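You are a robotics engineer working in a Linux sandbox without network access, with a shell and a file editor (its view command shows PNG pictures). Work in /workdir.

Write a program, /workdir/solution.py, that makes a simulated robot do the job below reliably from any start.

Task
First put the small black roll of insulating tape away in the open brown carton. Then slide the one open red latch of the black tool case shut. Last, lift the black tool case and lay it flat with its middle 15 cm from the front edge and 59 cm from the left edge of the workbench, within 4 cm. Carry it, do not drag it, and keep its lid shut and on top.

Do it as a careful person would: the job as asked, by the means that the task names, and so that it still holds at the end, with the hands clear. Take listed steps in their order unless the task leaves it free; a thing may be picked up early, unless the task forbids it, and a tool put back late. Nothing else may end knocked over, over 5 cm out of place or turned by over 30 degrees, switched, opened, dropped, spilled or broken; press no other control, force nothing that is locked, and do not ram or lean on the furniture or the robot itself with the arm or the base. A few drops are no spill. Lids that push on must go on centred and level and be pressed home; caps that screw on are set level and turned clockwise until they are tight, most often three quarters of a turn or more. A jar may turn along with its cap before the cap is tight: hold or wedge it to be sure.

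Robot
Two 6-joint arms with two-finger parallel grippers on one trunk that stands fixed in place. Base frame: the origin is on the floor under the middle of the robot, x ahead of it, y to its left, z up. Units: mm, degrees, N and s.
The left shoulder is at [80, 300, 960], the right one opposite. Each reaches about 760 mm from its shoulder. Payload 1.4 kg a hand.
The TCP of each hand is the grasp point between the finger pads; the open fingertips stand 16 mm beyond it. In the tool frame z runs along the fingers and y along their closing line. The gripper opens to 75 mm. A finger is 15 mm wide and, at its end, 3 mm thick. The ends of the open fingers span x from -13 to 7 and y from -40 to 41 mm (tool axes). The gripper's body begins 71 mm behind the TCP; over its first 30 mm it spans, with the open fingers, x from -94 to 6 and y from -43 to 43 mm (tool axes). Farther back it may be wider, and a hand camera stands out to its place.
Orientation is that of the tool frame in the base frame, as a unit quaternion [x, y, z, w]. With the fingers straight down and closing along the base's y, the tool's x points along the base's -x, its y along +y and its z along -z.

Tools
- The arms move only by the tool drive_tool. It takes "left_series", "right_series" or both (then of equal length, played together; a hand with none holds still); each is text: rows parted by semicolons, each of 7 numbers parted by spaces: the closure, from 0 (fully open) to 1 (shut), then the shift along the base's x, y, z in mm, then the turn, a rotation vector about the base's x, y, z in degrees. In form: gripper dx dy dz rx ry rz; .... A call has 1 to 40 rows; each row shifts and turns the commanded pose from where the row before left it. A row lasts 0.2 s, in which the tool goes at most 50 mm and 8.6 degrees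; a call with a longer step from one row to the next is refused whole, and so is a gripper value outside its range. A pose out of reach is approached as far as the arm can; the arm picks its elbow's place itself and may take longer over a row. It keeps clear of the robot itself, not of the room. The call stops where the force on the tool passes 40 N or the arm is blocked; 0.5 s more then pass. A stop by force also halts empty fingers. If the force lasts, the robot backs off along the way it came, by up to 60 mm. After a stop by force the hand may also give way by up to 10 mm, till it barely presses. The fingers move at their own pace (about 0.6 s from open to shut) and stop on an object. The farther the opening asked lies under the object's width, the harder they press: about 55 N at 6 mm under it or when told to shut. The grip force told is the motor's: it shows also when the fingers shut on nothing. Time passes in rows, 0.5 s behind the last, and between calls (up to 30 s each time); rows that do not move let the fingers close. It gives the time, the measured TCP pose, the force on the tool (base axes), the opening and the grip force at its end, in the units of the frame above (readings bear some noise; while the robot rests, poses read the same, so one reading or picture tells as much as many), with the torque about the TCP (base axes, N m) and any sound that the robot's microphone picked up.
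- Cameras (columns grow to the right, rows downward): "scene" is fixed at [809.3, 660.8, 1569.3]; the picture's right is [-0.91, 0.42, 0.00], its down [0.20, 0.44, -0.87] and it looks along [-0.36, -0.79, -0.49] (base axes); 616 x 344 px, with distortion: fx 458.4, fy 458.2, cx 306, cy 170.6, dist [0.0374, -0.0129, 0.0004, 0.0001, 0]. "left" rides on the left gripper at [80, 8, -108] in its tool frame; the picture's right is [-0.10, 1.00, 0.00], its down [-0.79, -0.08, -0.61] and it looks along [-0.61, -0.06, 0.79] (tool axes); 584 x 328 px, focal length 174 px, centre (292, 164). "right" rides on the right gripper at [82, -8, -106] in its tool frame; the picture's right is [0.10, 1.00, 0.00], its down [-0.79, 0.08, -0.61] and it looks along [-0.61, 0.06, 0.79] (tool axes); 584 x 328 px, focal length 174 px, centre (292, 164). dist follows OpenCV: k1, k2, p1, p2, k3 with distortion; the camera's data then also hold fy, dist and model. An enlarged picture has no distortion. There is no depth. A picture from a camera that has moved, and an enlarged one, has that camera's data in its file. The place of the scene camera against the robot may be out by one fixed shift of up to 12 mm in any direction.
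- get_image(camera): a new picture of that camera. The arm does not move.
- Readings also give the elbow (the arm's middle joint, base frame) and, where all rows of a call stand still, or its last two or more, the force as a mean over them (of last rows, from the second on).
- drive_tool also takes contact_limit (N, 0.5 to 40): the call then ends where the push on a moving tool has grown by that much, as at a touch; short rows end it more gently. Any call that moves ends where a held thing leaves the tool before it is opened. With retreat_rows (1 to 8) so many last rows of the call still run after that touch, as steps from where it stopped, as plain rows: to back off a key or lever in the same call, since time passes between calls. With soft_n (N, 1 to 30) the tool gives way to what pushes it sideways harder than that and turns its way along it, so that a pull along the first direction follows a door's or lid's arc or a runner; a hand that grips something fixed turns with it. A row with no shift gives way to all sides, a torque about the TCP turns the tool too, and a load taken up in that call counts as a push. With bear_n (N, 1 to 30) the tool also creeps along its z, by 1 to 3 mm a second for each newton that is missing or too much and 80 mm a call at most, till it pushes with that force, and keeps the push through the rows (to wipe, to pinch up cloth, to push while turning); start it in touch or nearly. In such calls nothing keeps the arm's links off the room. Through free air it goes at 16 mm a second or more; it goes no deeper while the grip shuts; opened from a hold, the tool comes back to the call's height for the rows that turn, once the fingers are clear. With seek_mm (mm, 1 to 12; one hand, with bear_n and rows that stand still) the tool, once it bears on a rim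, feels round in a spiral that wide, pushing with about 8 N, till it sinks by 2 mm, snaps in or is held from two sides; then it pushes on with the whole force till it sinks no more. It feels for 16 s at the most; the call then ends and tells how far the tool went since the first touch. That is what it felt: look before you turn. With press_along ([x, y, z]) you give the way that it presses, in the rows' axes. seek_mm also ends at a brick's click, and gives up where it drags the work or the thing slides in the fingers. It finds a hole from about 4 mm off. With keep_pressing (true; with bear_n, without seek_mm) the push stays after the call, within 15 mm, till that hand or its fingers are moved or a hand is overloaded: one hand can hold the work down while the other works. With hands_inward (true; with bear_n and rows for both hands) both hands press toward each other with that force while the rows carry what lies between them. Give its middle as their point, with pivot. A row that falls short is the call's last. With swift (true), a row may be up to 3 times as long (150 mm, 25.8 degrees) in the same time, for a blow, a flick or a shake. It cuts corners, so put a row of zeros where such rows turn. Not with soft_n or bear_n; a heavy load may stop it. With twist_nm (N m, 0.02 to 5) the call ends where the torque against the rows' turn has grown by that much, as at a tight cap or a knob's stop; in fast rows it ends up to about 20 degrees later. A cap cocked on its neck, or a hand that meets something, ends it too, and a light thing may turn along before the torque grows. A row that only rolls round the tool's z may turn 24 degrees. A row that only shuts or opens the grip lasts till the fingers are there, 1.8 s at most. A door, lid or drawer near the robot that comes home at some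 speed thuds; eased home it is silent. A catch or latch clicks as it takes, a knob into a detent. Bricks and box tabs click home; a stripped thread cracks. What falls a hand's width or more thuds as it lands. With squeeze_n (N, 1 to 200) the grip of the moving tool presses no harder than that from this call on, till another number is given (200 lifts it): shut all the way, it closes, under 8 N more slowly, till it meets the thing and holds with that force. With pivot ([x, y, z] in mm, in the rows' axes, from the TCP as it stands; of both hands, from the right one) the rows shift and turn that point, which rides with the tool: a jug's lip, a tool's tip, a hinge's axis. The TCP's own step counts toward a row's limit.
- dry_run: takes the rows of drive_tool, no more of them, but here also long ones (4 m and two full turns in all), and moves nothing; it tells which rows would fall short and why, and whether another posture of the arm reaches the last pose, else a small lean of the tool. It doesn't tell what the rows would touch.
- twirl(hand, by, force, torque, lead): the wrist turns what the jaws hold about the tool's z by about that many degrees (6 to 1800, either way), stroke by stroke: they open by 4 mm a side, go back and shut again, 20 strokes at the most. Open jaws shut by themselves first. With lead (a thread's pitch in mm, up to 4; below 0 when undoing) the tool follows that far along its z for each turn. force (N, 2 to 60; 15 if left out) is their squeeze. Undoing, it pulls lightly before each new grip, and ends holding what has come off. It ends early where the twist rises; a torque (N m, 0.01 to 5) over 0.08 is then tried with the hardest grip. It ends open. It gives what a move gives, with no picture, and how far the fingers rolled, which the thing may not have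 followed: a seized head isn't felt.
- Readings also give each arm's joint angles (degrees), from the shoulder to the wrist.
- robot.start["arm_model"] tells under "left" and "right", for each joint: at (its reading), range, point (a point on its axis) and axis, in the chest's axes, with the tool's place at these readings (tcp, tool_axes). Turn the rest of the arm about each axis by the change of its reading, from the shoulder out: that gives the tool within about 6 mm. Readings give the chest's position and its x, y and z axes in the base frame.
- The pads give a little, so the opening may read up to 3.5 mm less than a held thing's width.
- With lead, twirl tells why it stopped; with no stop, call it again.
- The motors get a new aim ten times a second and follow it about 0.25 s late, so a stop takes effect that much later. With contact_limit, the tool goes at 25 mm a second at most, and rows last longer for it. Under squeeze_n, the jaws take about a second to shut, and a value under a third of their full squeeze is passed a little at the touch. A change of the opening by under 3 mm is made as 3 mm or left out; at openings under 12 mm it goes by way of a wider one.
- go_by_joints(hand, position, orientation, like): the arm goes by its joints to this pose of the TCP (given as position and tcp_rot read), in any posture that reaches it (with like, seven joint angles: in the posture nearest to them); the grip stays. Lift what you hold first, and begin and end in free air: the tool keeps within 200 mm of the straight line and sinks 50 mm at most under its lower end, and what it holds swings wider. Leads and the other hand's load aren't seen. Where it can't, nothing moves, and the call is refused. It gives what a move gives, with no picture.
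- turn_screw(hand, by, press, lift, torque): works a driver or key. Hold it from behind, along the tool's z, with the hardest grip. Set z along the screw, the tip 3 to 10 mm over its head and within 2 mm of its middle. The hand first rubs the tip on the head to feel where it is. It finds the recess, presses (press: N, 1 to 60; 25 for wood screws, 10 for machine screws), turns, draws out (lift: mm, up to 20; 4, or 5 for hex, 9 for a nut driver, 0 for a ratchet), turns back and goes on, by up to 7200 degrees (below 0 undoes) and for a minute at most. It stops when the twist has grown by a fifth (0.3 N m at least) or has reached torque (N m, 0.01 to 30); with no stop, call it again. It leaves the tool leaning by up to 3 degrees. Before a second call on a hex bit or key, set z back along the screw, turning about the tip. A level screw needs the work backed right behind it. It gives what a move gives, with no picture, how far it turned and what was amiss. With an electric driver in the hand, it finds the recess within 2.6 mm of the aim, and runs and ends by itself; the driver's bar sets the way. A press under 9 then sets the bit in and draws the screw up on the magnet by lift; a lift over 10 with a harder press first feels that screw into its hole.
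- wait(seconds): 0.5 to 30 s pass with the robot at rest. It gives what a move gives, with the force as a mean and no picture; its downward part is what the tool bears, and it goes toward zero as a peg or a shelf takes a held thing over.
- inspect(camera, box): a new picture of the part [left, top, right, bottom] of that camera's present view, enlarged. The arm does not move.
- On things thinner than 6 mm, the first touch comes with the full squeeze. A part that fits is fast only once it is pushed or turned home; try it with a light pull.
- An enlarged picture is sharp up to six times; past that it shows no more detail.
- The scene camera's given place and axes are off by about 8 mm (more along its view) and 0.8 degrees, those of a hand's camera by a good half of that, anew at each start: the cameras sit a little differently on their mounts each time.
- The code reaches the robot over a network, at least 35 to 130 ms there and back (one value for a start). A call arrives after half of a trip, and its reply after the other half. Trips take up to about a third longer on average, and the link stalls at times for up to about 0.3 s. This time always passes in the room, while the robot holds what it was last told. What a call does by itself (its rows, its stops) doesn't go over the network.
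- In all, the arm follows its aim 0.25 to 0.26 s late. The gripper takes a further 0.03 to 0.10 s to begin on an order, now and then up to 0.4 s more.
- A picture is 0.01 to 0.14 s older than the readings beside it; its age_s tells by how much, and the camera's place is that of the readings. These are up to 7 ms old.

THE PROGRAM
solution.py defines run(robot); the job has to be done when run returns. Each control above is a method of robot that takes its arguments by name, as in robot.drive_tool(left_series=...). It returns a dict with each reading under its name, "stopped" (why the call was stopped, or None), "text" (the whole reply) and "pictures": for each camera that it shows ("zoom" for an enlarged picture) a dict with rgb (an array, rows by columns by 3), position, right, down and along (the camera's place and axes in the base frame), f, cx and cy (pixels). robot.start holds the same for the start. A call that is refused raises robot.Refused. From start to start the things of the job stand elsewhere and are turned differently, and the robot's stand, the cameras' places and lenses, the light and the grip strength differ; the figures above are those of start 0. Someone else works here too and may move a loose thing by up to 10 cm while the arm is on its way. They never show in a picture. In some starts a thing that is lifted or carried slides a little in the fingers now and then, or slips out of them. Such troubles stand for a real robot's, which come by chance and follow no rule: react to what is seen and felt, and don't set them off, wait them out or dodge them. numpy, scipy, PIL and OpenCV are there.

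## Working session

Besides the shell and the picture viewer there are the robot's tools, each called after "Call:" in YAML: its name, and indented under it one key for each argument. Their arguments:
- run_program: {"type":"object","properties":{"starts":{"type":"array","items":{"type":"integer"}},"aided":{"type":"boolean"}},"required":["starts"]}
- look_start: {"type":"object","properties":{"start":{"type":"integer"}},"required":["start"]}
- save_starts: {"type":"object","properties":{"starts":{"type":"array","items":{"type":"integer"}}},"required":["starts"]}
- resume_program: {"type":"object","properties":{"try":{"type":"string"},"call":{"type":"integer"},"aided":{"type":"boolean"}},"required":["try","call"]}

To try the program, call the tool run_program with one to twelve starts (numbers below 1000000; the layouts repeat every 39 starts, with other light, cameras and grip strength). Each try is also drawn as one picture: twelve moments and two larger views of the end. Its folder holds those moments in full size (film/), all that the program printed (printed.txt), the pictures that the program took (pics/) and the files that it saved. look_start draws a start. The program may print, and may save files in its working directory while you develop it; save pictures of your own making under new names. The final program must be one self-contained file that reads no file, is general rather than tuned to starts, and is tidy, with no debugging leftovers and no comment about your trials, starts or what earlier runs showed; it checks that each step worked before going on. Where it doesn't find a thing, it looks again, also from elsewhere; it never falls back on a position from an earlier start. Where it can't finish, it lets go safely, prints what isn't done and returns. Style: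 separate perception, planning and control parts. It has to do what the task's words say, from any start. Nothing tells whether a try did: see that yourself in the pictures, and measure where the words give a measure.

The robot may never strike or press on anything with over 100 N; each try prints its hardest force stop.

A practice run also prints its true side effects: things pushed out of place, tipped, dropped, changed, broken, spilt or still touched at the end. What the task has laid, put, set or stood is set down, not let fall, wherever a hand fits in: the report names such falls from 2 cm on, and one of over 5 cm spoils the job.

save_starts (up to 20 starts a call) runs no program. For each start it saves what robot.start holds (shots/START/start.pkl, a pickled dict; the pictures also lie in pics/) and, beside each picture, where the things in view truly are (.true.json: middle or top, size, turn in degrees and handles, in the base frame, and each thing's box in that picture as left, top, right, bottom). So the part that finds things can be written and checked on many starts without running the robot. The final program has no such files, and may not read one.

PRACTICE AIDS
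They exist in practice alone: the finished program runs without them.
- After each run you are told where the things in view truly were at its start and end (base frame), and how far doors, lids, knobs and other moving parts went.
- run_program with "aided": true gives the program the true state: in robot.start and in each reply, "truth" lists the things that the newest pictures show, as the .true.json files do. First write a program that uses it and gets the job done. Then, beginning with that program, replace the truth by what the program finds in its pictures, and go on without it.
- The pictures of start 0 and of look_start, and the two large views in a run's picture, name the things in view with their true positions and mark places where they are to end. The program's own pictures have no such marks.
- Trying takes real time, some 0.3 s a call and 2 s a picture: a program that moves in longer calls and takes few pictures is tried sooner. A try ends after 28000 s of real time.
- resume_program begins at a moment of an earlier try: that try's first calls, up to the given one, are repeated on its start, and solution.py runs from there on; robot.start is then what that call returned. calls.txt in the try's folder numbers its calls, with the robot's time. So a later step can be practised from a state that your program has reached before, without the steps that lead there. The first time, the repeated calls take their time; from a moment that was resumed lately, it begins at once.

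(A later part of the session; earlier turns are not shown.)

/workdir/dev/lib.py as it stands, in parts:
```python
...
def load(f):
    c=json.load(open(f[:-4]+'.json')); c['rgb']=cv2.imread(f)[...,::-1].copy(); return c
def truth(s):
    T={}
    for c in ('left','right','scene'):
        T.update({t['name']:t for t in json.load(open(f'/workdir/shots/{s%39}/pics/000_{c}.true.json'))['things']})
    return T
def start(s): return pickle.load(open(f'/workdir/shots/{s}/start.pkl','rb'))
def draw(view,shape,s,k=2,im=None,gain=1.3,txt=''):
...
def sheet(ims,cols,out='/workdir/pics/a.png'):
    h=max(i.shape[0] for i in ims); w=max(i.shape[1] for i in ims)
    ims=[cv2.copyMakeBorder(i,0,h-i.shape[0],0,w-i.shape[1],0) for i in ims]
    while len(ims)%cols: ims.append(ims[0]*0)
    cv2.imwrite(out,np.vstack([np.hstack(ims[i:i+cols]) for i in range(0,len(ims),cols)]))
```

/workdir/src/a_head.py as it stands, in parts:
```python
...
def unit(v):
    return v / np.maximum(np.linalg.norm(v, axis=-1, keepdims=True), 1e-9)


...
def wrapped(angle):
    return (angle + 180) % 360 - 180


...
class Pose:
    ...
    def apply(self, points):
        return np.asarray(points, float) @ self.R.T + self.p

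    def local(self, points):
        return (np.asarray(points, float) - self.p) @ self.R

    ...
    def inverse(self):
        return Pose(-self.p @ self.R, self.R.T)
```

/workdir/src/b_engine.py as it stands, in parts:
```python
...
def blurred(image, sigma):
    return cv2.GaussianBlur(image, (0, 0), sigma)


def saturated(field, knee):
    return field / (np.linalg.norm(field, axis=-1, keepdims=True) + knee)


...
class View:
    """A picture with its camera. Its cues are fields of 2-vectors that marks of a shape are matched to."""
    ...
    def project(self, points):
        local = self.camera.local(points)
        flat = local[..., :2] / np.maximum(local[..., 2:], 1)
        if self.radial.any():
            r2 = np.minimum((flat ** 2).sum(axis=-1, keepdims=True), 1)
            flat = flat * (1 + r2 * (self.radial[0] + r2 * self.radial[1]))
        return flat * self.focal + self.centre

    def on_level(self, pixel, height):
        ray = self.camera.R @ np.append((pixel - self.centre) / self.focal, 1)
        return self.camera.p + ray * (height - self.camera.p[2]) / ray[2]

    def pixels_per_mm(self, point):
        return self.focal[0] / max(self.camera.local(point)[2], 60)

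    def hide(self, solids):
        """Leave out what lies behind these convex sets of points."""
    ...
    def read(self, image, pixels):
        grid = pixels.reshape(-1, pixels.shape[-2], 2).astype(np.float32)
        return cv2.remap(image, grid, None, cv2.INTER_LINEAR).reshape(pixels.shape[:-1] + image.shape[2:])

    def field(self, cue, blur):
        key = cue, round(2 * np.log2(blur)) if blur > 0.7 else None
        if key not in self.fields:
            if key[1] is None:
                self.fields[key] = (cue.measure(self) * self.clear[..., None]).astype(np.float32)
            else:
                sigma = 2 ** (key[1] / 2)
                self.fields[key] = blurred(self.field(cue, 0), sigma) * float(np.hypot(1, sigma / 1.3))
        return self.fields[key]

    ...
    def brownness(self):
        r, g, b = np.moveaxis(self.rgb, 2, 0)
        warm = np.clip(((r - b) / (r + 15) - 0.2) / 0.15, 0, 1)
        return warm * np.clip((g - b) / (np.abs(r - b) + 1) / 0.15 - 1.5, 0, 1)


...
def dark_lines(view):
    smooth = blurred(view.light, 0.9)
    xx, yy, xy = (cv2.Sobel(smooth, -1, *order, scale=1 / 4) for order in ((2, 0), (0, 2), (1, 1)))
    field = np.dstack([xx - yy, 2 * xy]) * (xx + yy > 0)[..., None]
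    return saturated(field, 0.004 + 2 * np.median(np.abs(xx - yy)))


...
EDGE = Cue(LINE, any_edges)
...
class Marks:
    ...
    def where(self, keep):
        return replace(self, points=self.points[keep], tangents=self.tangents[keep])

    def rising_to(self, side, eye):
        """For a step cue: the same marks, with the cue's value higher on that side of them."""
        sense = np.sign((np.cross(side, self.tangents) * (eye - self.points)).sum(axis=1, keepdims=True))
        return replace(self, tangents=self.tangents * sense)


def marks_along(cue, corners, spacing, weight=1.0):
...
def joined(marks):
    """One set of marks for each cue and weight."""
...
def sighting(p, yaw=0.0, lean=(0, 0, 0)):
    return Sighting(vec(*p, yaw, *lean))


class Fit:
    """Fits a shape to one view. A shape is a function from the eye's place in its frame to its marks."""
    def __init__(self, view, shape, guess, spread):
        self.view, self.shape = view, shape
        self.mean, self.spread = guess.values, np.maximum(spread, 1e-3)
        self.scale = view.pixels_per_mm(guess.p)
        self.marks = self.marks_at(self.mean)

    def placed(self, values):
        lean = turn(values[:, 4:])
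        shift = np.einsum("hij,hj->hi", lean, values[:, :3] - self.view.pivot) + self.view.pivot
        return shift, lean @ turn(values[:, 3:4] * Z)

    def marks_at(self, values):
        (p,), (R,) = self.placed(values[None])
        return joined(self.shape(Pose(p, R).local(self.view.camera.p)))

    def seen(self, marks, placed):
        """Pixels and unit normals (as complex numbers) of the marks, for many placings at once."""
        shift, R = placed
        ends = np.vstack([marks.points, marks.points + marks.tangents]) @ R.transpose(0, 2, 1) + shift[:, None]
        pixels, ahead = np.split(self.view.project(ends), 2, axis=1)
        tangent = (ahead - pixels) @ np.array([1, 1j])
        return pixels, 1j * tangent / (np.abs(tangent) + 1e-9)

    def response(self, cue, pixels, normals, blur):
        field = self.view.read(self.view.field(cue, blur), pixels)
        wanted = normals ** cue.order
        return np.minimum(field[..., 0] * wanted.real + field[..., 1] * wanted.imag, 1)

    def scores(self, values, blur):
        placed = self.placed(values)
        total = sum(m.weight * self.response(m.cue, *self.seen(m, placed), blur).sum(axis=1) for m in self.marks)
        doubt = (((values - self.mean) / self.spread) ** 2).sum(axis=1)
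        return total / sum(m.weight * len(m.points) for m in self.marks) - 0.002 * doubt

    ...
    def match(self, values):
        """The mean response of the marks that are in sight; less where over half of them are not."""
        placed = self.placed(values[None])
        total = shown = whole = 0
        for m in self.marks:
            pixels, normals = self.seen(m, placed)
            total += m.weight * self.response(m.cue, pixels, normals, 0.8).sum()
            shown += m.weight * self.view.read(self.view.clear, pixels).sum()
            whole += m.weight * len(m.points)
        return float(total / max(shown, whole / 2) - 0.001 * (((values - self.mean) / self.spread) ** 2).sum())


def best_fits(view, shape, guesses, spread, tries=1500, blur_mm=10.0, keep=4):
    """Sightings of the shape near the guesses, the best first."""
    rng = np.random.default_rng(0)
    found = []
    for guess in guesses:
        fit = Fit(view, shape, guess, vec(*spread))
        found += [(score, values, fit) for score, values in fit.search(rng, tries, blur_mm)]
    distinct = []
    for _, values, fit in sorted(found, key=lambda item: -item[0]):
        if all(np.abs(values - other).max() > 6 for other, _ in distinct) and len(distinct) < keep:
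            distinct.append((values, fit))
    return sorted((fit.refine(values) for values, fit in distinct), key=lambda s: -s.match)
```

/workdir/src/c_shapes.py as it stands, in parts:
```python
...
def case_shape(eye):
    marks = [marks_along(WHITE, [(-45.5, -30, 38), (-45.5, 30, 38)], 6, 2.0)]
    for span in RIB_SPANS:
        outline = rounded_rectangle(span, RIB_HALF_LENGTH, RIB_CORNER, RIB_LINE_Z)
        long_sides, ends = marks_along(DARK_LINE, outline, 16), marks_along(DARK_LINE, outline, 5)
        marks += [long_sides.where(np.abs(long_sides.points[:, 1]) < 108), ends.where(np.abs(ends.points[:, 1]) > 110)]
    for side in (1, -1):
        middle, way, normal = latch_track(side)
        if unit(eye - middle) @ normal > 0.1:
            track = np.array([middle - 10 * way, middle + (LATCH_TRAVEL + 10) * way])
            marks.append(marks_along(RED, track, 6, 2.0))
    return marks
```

View /workdir/pics/a.png

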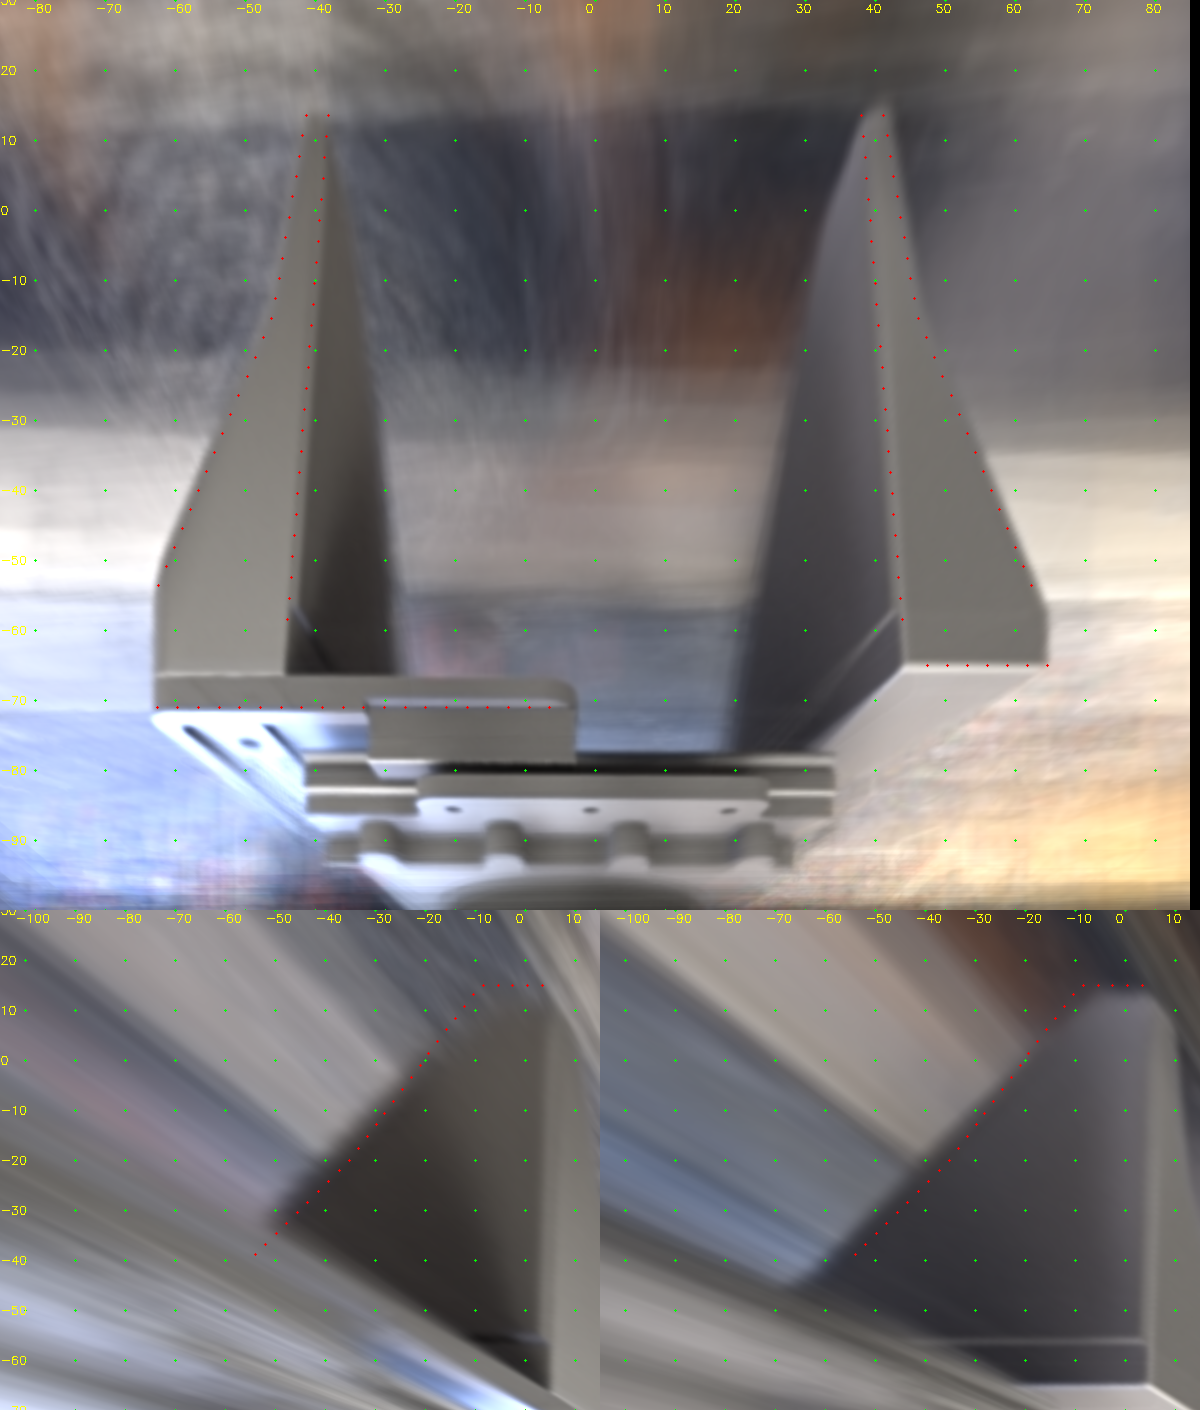

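```bash
cd /workdir/src; python3 - <<'E'
s=open('c_shapes.py').read()
s+='''# The gripper, in the tool frame. A finger is a wedge with a straight edge on the camera's side.
FULL_OPENING = 75.0


def finger_corners(side, opening):
    """The straight face's outer and inner edge and the slanted edge, each from the tip back."""
    edges = ([(6.2, 40.2, 16), (6.2, 45.2, -13), (6.2, 62.1, -51), (6.2, 62.1, -61.5)],
             [(6.2, 37.4, 16), (6.2, 43.1, -61.5)],
             [(6, 37.4, 15.5), (-5.5, 37.4, 15.5), (-49.4, 40.6, -30.3), (-80, 43, -61.5)])
    return [(np.array(edge) - Y * (FULL_OPENING - opening) / 2) * vec(1, side, 1) for edge in edges]


def fingers_shape(opening):
    def shape(_eye):
        lines = []
        for side, heel in ((1, -61.5), (-1, -68.2)):
            outer, inner, slanted = finger_corners(side, opening)
            lines += [outer, inner, slanted[:3], [(6.2, edge[-1, 1], heel) for edge in (outer, inner)]]
        return [marks_along(EDGE, line, 3) for line in lines]
    return shape


def box_corners(low, high):
    return np.array(list(product(*zip(low, high))), float)


def gripper_solids(opening):
    """Convex parts of the gripper that hide things from its camera."""
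    width = 25 + opening / 2
    fingers = [np.vstack(finger_corners(side, opening)) for side in (1, -1)]
    return fingers + [box_corners((-80, -width, -69), (6, -width + 60, -62)),
                      box_corners((-80, -45, -130), (0, 45, -72))]


'''
open('c_shapes.py','w').write(s)
s=open('b_engine.py').read()
s=s.replace("np.abs(values - other).max() > 6 for","np.abs(values - other)[:4].max() > 1.5 * blur_mm for")
open('b_engine.py','w').write(s)
E
cd ../dev; cat >> lib.py <<'E'
def tool(r,h='right'): return Pose(np.array(r[h+'_position'],float),Rotation.from_quat(r[h+'_tcp_rot']).as_matrix())
def calib(pic,T,w):
    v=View(pic); v.camera=T.inverse()@v.camera; v.pivot=v.camera.p; sh=fingers_shape(w)
    f=best_fits(v,sh,[sighting((0,0,0))],(4,4,4,0,.3,.3,.3),tries=1500,blur_mm=3,keep=3)[0]
    (p,),(Rm,)=Fit(v,sh,f,np.ones(7)).placed(f.values[None]); return Pose(p,Rm).inverse(),f
def hview(pic,T,w,fix):
    v=View(pic,T.p); v.camera=T@fix@T.inverse()@v.camera; v.hide([T.apply(s) for s in gripper_solids(w)]); return v
def handpics(d,h='right'):
    L=pickle.load(open(d+'/log.pkl','rb')); out=[]; r=None
    for i,x in enumerate(L):
        if h+'_position' in x: r=x
        for k,p in x.get('pictures',{}).items():
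            if np.linalg.norm(np.array(p['position'])-r[h+'_position'])<150: out.append((i,k,p,tool(r,h),r[h+'_gripper_width']))
    return out
E
cat > t13.py <<'E'
exec(open('lib.py').read())
V=np.array([np.r_[(f:=calib(start(s)['pictures']['right'],tool(start(s)),75)[1]).values,f.match] for s in range(39)])
np.set_printoptions(precision=2); print(V.mean(0),V.std(0),np.sort(V[:,7])[:5]); np.set_printoptions(precision=1)
ims=[]
for s in (41,44,59,60,69):
    H=handpics(f'/workdir/runs/015_start{s}'); c=np.array(truth(s)['tool case']['centre'])+[0,0,19]
    C=[calib(p,T,w) for i,k,p,T,w in H if k=='right']
    print(s,[(f.p.round(1).tolist(),round(f.match,2)) for _,f in C])
    fix=max(C[:3],key=lambda c:c[1].match)[0]
    for i,k,p,T,w in H[2:8]:
        v=hview(p,T,w,fix); t=time.time()
        F=best_fits(v,case_shape,[sighting(c+[15,-15,0],1)],(20,20,5,1,2.5,2.5,2.5),tries=3000,blur_mm=10)
        print('   ',i,k,'%.1fs'%(time.time()-t),[((f.values-np.r_[c,0,0,0,0]).round(1).tolist(),round(f.match,2)) for f in F[:1]],[round(f.match,2) for f in F[1:]])
        if s==41: ims.append(draw(v,case_shape,F[0],1.2,txt=str(i)))
sheet(ims,2)
E
python3 t13.py
```

```text
[-0.28  0.45  0.75 -0.    0.22  0.11 -0.07  0.71] [4.03 3.28 5.48 0.   0.17 0.06 0.1  0.05] [0.61 0.62 0.62 0.63 0.65]
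41 [([2.4, -0.8, -6.1], 0.78), ([2.3, -1.0, -5.8], 0.82), ([2.2, -1.3, -5.8], 0.82), ([2.1, -1.4, -5.2], 0.79), ([-0.1, -0.7, -5.4], 0.63), ([1.3, -0.1, -5.8], 0.81), ([1.9, -0.9, -6.0], 0.77)]
    8 right 0.3s [([6.2, -2.9, -2.7, 0.6, 2.5, 0.8, -2.1], 0.39)] []
    9 zoom 0.3s [([4.4, 1.8, -2.2, 0.4, 2.0, 0.7, -2.8], 0.5)] []
    12 right 0.2s [([40.9, -18.9, 8.6, 1.1, 2.9, 0.2, 0.2], 0.25)] []
    13 zoom 0.3s [([92.4, -15.6, 8.1, 0.6, 2.0, 3.6, -2.7], 0.17)] [0.15]
    20 right 0.3s [([54.7, 27.9, 3.9, 0.9, 3.8, 2.3, 3.4], 0.24)] [0.2]
    25 right 0.2s [([5.7, 3.7, 2.9, -0.0, -1.2, 1.0, -5.7], 0.39)] []
44 [([-2.1, -2.5, 1.5], 0.8), ([-1.7, -2.5, 1.6], 0.78), ([-2.1, -3.0, 1.3], 0.77), ([-1.0, -2.8, 2.5], 0.78), ([-5.4, -2.4, 1.6], 0.53), ([-2.4, -3.1, 1.2], 0.77), ([-3.4, -2.1, 0.7], 0.71)]
    8 right 0.3s [([8.2, 3.9, -4.8, 1.2, 0.2, 3.5, 1.9], 0.38)] [0.26]
    9 zoom 0.3s [([7.5, 5.1, -6.0, 1.2, 0.3, 3.2, 2.0], 0.48)] [0.31]
    12 right 0.2s [([22.8, -13.8, -7.9, 1.2, 0.2, 6.4, 1.5], 0.25)] [0.25, 0.22]
    13 zoom 0.3s [([48.4, 6.8, -6.4, 0.8, -1.2, 6.6, -1.3], 0.17)] [0.15, 0.14, 0.12]
    20 right 0.2s [([0.1, 18.2, -3.5, 1.1, -0.5, 2.9, 1.6], 0.27)] [0.24, 0.24, 0.23]
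    25 right 0.2s [([0.7, 14.9, -2.9, 0.7, -2.9, 4.9, -0.7], 0.4)] []
59 [([1.0, 0.9, -7.3], 0.68), ([1.0, 0.7, -7.4], 0.78), ([1.1, 0.4, -7.0], 0.78), ([1.3, 1.2, -8.5], 0.76), ([-3.0, 2.7, -6.0], 0.5), ([1.1, 2.0, -7.4], 0.81), ([1.2, 1.4, -7.4], 0.78)]
    8 right 0.3s [([4.2, -5.2, -1.7, 1.2, -0.4, -1.9, 1.9], 0.35)] [0.32]
    9 zoom 0.3s [([6.4, -0.1, 1.6, 1.1, -0.9, -0.8, 1.4], 0.53)] [0.21, 0.2]
    12 right 0.3s [([52.6, -19.4, 2.8, 1.2, -2.9, 1.9, 0.8], 0.2)] [0.16, 0.11]
    13 zoom 0.3s [([34.4, -17.7, 12.5, 1.3, -2.5, -2.0, 1.5], 0.24)] [0.14, 0.13]
    20 right 0.2s [([36.6, 22.7, -1.2, 1.0, 1.2, 0.7, 2.5], 0.27)] [0.26]
    25 right 0.2s [([2.7, 8.6, 4.3, 0.6, -3.5, -1.2, -1.3], 0.38)] []
60 [([0.9, -0.8, -1.6], 0.61), ([1.2, -1.0, -2.0], 0.75), ([1.5, -1.0, -2.4], 0.71), ([-0.4, -0.2, -3.9], 0.8), ([-2.3, -0.7, -1.6], 0.54), ([0.2, -0.9, -2.5], 0.82), ([1.5, -0.5, -2.5], 0.78)]
    8 right 0.3s [([-16.3, -0.8, 0.6, 0.8, 1.2, -5.5, -0.4], 0.35)] [0.34]
    9 zoom 0.2s [([15.0, -15.0, 0.0, 1.0, 0.0, 0.0, 0.0], 0.17)] [0.17]
    12 right 0.2s [([55.1, -35.9, 8.8, 0.7, -1.6, 0.8, -2.4], 0.21)] [0.19]
    13 zoom 0.3s [([70.6, -32.6, 12.0, 0.7, -0.9, 2.2, -2.1], 0.22)] [0.19, 0.18, 0.14]
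    20 right 0.2s [([6.9, 20.0, -2.6, 0.8, 2.9, -4.2, 0.2], 0.33)] [0.32]
    25 right 0.2s [([4.6, -4.6, 1.6, 0.5, -1.4, -1.8, -2.7], 0.46)] []
69 [([1.6, 2.0, -1.8], 0.76), ([1.6, 1.5, -2.1], 0.8), ([2.0, 1.6, -1.5], 0.77), ([1.3, 1.9, -1.2], 0.82), ([0.4, 1.7, -2.3], 0.52), ([2.1, 2.3, -1.9], 0.81), ([1.7, 1.8, -1.8], 0.71)]
    8 right 0.2s [([-4.9, -10.0, -1.5, 1.1, 1.5, -1.9, 0.8], 0.31)] [0.29]
    9 zoom 0.3s [([4.7, -2.4, 0.1, 0.9, 1.0, 0.0, 0.1], 0.54)] [0.2, 0.2]
    12 right 0.2s [([53.7, -35.1, 13.1, 1.1, 0.4, 3.0, 0.4], 0.21)] [0.21]
    13 zoom 0.3s [([2.9, -2.6, -1.1, 0.9, 0.1, -0.8, -0.3], 0.37)] [0.21, 0.19]
    20 right 0.2s [([30.8, 19.2, -1.9, 0.8, 3.0, 1.4, 1.4], 0.27)] [0.27]
    25 right 0.2s [([5.9, 1.8, -1.3, 0.7, -0.5, -0.0, -1.0], 0.43)] []
```

View /workdir/pics/a.png

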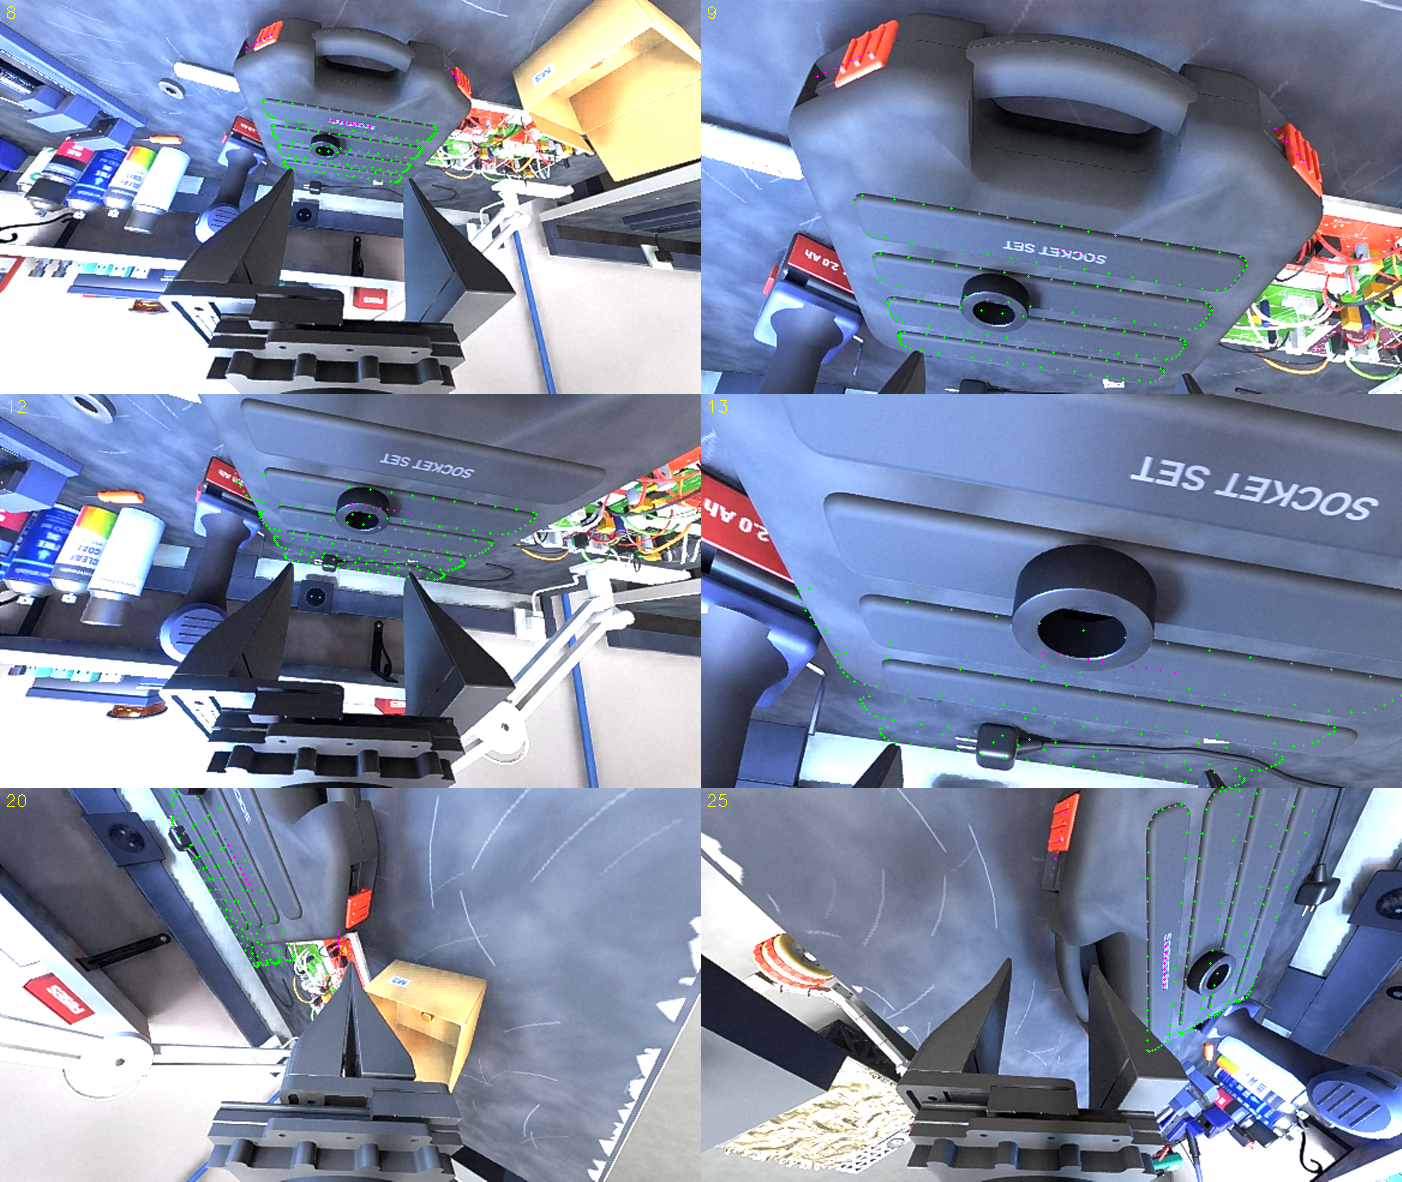

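```bash
cd /workdir/src; python3 - <<'E'
s=open('b_engine.py').read()
s=s.replace('''                sigma = 2 ** (key[1] / 2)
                self.fields[key] = blurred(self.field(cue, 0), sigma) * float(np.hypot(1, sigma / 1.3))
''','''                sigma, sharp = 2 ** (key[1] / 2), self.field(cue, 0)
                band = blurred(sharp, sigma) - blurred(sharp, 3 * sigma + 2)
                self.fields[key] = band * float(np.hypot(1.2, sigma / 1.2))
''')
s=s.replace('''    smooth = blurred(view.light, 0.9)
    xx, yy, xy = (cv2.Sobel(smooth, -1, *order, scale=1 / 4) for order in ((2, 0), (0, 2), (1, 1)))
    field = np.dstack([xx - yy, 2 * xy]) * (xx + yy > 0)[..., None]
    return saturated(field, 0.004 + 2 * np.median(np.abs(xx - yy)))
''','''    total = 0
    for sigma in (0.9, 1.8):
        smooth = blurred(view.light, sigma) * sigma ** 2
        xx, yy, xy = (cv2.Sobel(smooth, -1, *order, scale=1 / 4) for order in ((2, 0), (0, 2), (1, 1)))
        total = total + np.dstack([xx - yy, 2 * xy]) * (xx + yy > 0)[..., None]
    return saturated(total, 0.01 + np.median(np.abs(total[total != 0])))
''')
s=s.replace('''        (p,), (R,) = self.placed(values[None])
        return joined(self.shape(Pose(p, R).local(self.view.camera.p)))
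''','''        """The marks as seen with these values; those that come out short in the picture count less."""
        pose = self.seen_pose(values)
        marks = joined(self.shape(pose.local(self.view.camera.p)))
        lengths = [np.linalg.norm(self.view.project(pose.apply(m.points + m.tangents))
                                  - self.view.project(pose.apply(m.points)), axis=1) for m in marks]
        usual = np.percentile(np.concatenate(lengths), 75) + 1e-9
        return [replace(m, weight=m.weight * np.clip(length / usual, 0.05, 1)) for m, length in zip(marks, lengths)]

    def seen_pose(self, values):
        (p,), (R,) = self.placed(values[None])
        return Pose(p, R)
''')
s=s.replace("total = sum(m.weight * self.response(m.cue, *self.seen(m, placed), blur).sum(axis=1) for m in self.marks)","total = sum(self.response(m.cue, *self.seen(m, placed), blur) @ m.weight for m in self.marks)")
s=s.replace("total / sum(m.weight * len(m.points) for m in self.marks)","total / sum(m.weight.sum() for m in self.marks)")
s=s.replace('''            total += m.weight * self.response(m.cue, pixels, normals, 0.8).sum()
            shown += m.weight * self.view.read(self.view.clear, pixels).sum()
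            whole += m.weight * len(m.points)
''','''            total += self.response(m.cue, pixels, normals, 0.8)[0] @ m.weight
            shown += self.view.read(self.view.clear, pixels)[0] @ m.weight
            whole += m.weight.sum()
''')
s=s.replace("self.scale = view.pixels_per_mm(guess.p)","self.scale = view.pixels_per_mm(guess.p) * max(0.4, unit(view.camera.p - guess.p)[2])")
open('b_engine.py','w').write(s)
s=open('c_shapes.py').read()
s=s.replace("(-45.5, 30, 38)], 6, 2.0)","(-45.5, 30, 38)], 6, 3.0)")
open('c_shapes.py','w').write(s)
E
cd ../dev; sed -i '2,3d' t13.py; sed -i '/print(s,\[(f.p/d; s/for i,k,p,T,w in H if k==.right.\]/for i,k,p,T,w in H[:3] if k=="right"]/' t13.py; python3 t13.py
```

```text
    8 right 0.3s [([6.0, -3.6, -3.6, 0.6, 2.7, 0.5, -2.0], 0.25)] [0.25]
    9 zoom 0.5s [([5.5, 0.9, -2.3, 0.5, 2.2, 0.7, -2.6], 0.34)] []
    12 right 0.3s [([3.4, 1.3, -3.8, 0.6, 2.4, 0.5, -2.4], 0.32)] []
    13 zoom 0.6s [([3.0, -0.0, -3.5, 0.6, 2.5, 0.3, -2.1], 0.27)] []
    20 right 0.3s [([-4.2, -7.3, -2.4, 0.8, 3.2, -0.8, -2.0], 0.17)] [0.11, 0.08]
    25 right 0.3s [([9.0, -2.3, -1.7, 0.4, 0.9, 0.1, -3.5], 0.3)] []
    8 right 0.3s [([5.5, 3.0, -4.6, 1.2, 0.1, 3.1, 1.9], 0.23)] [0.19, 0.14]
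    9 zoom 0.4s [([8.4, 4.9, -6.2, 1.2, 0.3, 3.2, 2.1], 0.32)] [0.32, 0.28]
    12 right 0.3s [([10.8, -10.9, -3.0, 1.1, -0.2, 0.4, 0.8], 0.17)] [0.11]
    13 zoom 0.5s [([4.8, 12.5, 3.5, 1.0, -0.8, 4.2, 0.5], 0.12)] [0.09, 0.0]
    20 right 0.4s [([1.3, -4.9, -4.3, 1.3, -1.1, 3.1, 1.5], 0.2)] [0.17, 0.13]
    25 right 0.3s [([0.8, 15.0, -3.7, 0.7, -3.0, 4.7, -0.7], 0.3)] []
    8 right 0.3s [([2.1, -5.7, -2.3, 1.2, -0.1, -2.4, 1.9], 0.18)] [0.15]
    9 zoom 0.4s [([8.4, -0.2, 0.8, 1.1, -0.9, -0.6, 1.5], 0.3)] [0.3]
    12 right 0.4s [([20.3, 6.1, 12.3, 1.3, -1.5, -7.8, 2.3], 0.23)] [0.15, 0.14, 0.06]
    13 zoom 0.5s [([12.8, 27.5, 17.2, 1.1, -2.5, -5.7, 1.3], 0.16)] [0.15, 0.06]
    20 right 0.4s [([2.2, -1.2, -1.7, 1.2, -0.2, -2.9, 1.4], 0.19)] [0.12, 0.1]
    25 right 0.3s [([5.4, 4.3, 0.3, 1.0, -1.6, -1.9, 0.6], 0.32)] []
    8 right 0.3s [([-1.7, -16.4, -0.4, 1.0, 0.1, -3.3, -0.2], 0.18)] [0.18, 0.14, 0.14]
    9 zoom 0.3s [([15.0, -15.0, 0.0, 1.0, 0.0, 0.0, 0.0], 0.0)] [-0.02]
    12 right 0.3s [([46.7, -36.7, 9.1, 0.8, -1.4, 0.0, -1.5], 0.05)] [0.04, 0.03]
    13 zoom 0.5s [([23.5, 6.1, -4.6, 0.7, -0.7, 5.4, -1.3], 0.08)] [0.05, 0.04, 0.02]
    20 right 0.4s [([-0.5, -1.5, -0.1, 0.7, 0.3, -4.3, -1.8], 0.17)] [0.15, 0.06, 0.05]
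    25 right 0.3s [([5.2, -4.9, 0.7, 0.6, -1.2, -1.8, -2.5], 0.35)] []
    8 right 0.3s [([0.1, -9.0, -3.0, 1.1, 1.5, -1.4, 0.7], 0.17)] [0.17]
    9 zoom 0.4s [([6.4, -2.8, -0.1, 0.9, 1.0, 0.3, 0.2], 0.3)] [0.3]
    12 right 0.4s [([3.6, -4.1, -2.0, 1.0, 0.7, -1.4, 0.3], 0.27)] [0.16, 0.15]
    13 zoom 0.5s [([2.7, -2.3, -0.8, 0.9, 0.1, -0.8, -0.3], 0.27)] []
    20 right 0.3s [([1.9, -1.9, -2.3, 0.9, 0.9, -0.8, -0.4], 0.19)] [0.11]
    25 right 0.3s [([6.2, 0.9, -1.6, 0.8, -0.1, -0.1, -0.8], 0.33)] []
```

```bash
cd /workdir/src; cat >> c_shapes.py <<'E'
# The carton: origin at the middle of its foot. Each panel is a corner and the two edges from it.
CARTON_HALF, CARTON_HEIGHT = vec(50, 55), 68


def carton_panels():
    (x, y), z = CARTON_HALF, CARTON_HEIGHT
    walls = [((-x, side * y, 0), (2 * x, 0, 0), (0, 0, z)) for side in (1, -1)]
    walls += [((side * x, -y, 0), (0, 2 * y, 0), (0, 0, z)) for side in (1, -1)]
    flaps = [((-x, y - 1, z), (2 * x, 0, 0), (0, 21, 66)), ((x - 1, -y, z), (0, 2 * y, 0), (-4, 0, 37))]
    return np.array(walls + flaps + [((-x, -y, 0), (2 * x, 0, 0), (0, 2 * y, 0))], float)


def first_hit(panels, eye, points):
    """How far each ray from the eye goes until it meets a panel, as a share of the way to its point."""
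    rays = points - eye
    share = np.full(len(points), np.inf)
    for corner, a, b in panels:
        normal = np.cross(a, b)
        t = (corner - eye) @ normal / (rays @ normal + 1e-9)
        at = eye + t[:, None] * rays - corner
        inside = (np.abs(at @ a / (a @ a) - 0.5) < 0.5) & (np.abs(at @ b / (b @ b) - 0.5) < 0.5) & (t > 0)
        share = np.where(inside, np.minimum(share, t), share)
    return share


def carton_shape(eye):
    panels = carton_panels()
    lines = {}
    for corner, a, b in panels[:-1]:
        ring = [corner, corner + a, corner + a + b, corner + b, corner]
        lines.update({tuple(np.round((p + q) / 8)): (p, q) for p, q in zip(ring, ring[1:])})
    (edges,) = joined([marks_along(EDGE, line, 8) for line in lines.values()])
    edges = edges.where((1 - first_hit(panels, eye, edges.points)) * np.linalg.norm(eye) < 5)
    aside = unit(np.cross(edges.tangents, eye - edges.points))
    ahead, behind = (np.isfinite(first_hit(panels, eye, edges.points + 3 * sign * aside)) for sign in (1, -1))
    outline = replace(edges, cue=TO_BROWN).rising_to(aside * np.where(ahead, 1, -1)[:, None], eye)
    return [outline.where(ahead != behind), replace(edges, weight=0.6).where(ahead & behind)]


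def brown_patches(view, height):
    """Places of the carton-sized brown patches, taken at that height; the largest first."""
    mask = cv2.morphologyEx(((view.brownness() > 0.5) & (view.clear > 0)).astype(np.uint8), cv2.MORPH_OPEN, np.ones((3, 3)))
    _, _, stats, centres = cv2.connectedComponentsWithStats(mask)
    patches = []
    for area, centre in zip(stats[1:, cv2.CC_STAT_AREA], centres[1:]):
        place = view.on_level(centre, height)
        size = np.sqrt(area) / view.pixels_per_mm(place)
        if view.camera.local(place)[2] > 0 and 45 < size < 260:
            patches.append((size, place))
    return [place for _, place in sorted(patches, key=lambda patch: -patch[0])]


E
cd ../dev; cat > t14.py <<'E'
exec(open('lib.py').read())
ims=[]
for s in range(39):
    v=View(start(s)['pictures']['scene']); k=truth(s)['small carton']; c=np.array(k['centre'])-[0,0,34]
    t=time.time()
    P=[p for p in brown_patches(v,950) if 280<p[0]<750 and -500<p[1]<300]
    if not P: print(s,'none'); continue
    F=best_fits(v,carton_shape,[sighting((*p[:2],900),y) for p in P[:1] for y in range(-180,180,20)],(20,20,3,8,.3,.3,.3),tries=200,blur_mm=8,keep=5)
    print(s,'%.1fs'%(time.time()-t),len(P),[(np.r_[f.p-c,wrapped(f.yaw-k['yaw'])].round().astype(int).tolist(),round(f.match,2)) for f in F[:2]])
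    if s in (0,1,2,5,9,20,21,36):
        u,w=v.project(c+[0,0,50]).astype(int); im=draw(v,carton_shape,F[0],4,gain=1); im=cv2.copyMakeBorder(im,200,200,200,200,0); ims.append(im[w*4+20:w*4+380,u*4+20:u*4+380])
sheet(ims,4)
E
python3 t14.py
```

```text
0 1.1s 1 [([-12, 3, -2, 0], 0.4), ([-12, 4, -2, 0], 0.39)]
1 1.1s 1 [([-14, -1, 0, 0], 0.47), ([-14, -1, 0, 0], 0.47)]
2 1.1s 1 [([-5, -12, 1, 0], 0.46), ([-5, -11, 1, 1], 0.44)]
3 1.6s 1 [([15, 19, 1, 0], 0.44), ([15, 19, 1, 0], 0.43)]
4 1.3s 1 [([-4, 1, 1, 0], 0.47), ([-4, 1, 1, 0], 0.47)]
5 1.2s 1 [([-1, -6, 1, 0], 0.44), ([-1, -6, 1, 0], 0.44)]
6 1.1s 1 [([19, 3, 0, 0], 0.41), ([19, 3, 0, 1], 0.4)]
7 1.0s 1 [([-17, 1, 0, 0], 0.43), ([-17, 1, 0, -1], 0.43)]
8 1.2s 1 [([2, -20, 0, 0], 0.41), ([2, -20, 0, 0], 0.41)]
9 1.1s 1 [([9, 3, 0, 0], 0.44), ([9, 3, 0, 0], 0.44)]
10 1.0s 1 [([2, 8, 0, 1], 0.34), ([2, 8, 0, 1], 0.33)]
11 1.1s 3 [([-4, -13, 0, 0], 0.47), ([-4, -13, 0, 0], 0.47)]
12 1.1s 1 [([3, 13, -1, 0], 0.24), ([29, 91, 1, 179], 0.2)]
13 1.0s 2 [([7, -1, 0, -1], 0.4), ([7, -1, 0, -1], 0.4)]
14 1.0s 1 [([24, -14, 2, 0], 0.47), ([24, -14, 2, 0], 0.47)]
15 1.0s 1 [([4, -3, 0, -1], 0.44), ([4, -3, 0, -1], 0.44)]
16 1.0s 1 [([-9, -1, 0, 1], 0.43), ([-10, -1, 0, 0], 0.43)]
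17 1.2s 1 [([10, 9, -1, 0], 0.44), ([10, 9, -1, 0], 0.44)]
18 1.1s 2 [([11, -9, 1, 1], 0.44), ([11, -9, 1, 1], 0.43)]
19 1.1s 2 [([20, -21, -1, -2], 0.32), ([20, -21, -1, -1], 0.32)]
20 0.9s 1 [([0, 38, 0, 1], 0.49), ([0, 38, 0, 1], 0.49)]
21 1.0s 1 [([-4, -2, 0, 0], 0.49), ([-4, -2, 0, 0], 0.49)]
22 1.1s 1 [([6, -3, 0, -2], 0.43), ([6, -3, 0, -2], 0.43)]
23 1.1s 1 [([6, -7, -1, -1], 0.44), ([6, -7, -1, -1], 0.44)]
24 1.1s 1 [([-6, 15, 1, 0], 0.43), ([-6, 15, 1, 0], 0.43)]
25 1.0s 1 [([-2, 17, 0, 1], 0.44), ([-2, 17, 0, 1], 0.44)]
26 1.1s 1 [([-7, -6, 1, -1], 0.43), ([-7, -6, 1, -1], 0.43)]
27 1.0s 1 [([-37, -12, -1, 0], 0.44), ([-37, -12, -1, 0], 0.44)]
28 1.0s 1 [([-16, 3, 0, 1], 0.38), ([-16, 4, 0, 1], 0.38)]
29 1.1s 1 [([5, -16, 0, -2], 0.44), ([4, -15, 0, -1], 0.44)]
30 1.0s 1 [([-12, 11, 2, 0], 0.46), ([-12, 11, 2, 0], 0.46)]
31 0.9s 1 [([-12, 16, 0, -1], 0.37), ([-12, 16, 0, -1], 0.36)]
32 1.0s 1 [([9, 8, 0, 0], 0.37), ([9, 8, 0, 0], 0.37)]
33 1.1s 2 [([10, 38, 1, -2], 0.42), ([10, 38, 1, -1], 0.42)]
34 1.0s 1 [([8, 9, 1, -1], 0.47), ([8, 9, 1, -1], 0.46)]
35 1.0s 1 [([0, -31, 1, 1], 0.46), ([0, -31, 1, 1], 0.46)]
36 0.9s 1 [([5, 5, 0, -1], 0.51), ([5, 5, 0, -1], 0.51)]
37 1.1s 2 [([17, 3, 1, 0], 0.2), ([17, 3, 1, 0], 0.2)]
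38 1.1s 2 [([-9, 24, 0, 1], 0.43), ([-9, 24, 0, 1], 0.42)]
```

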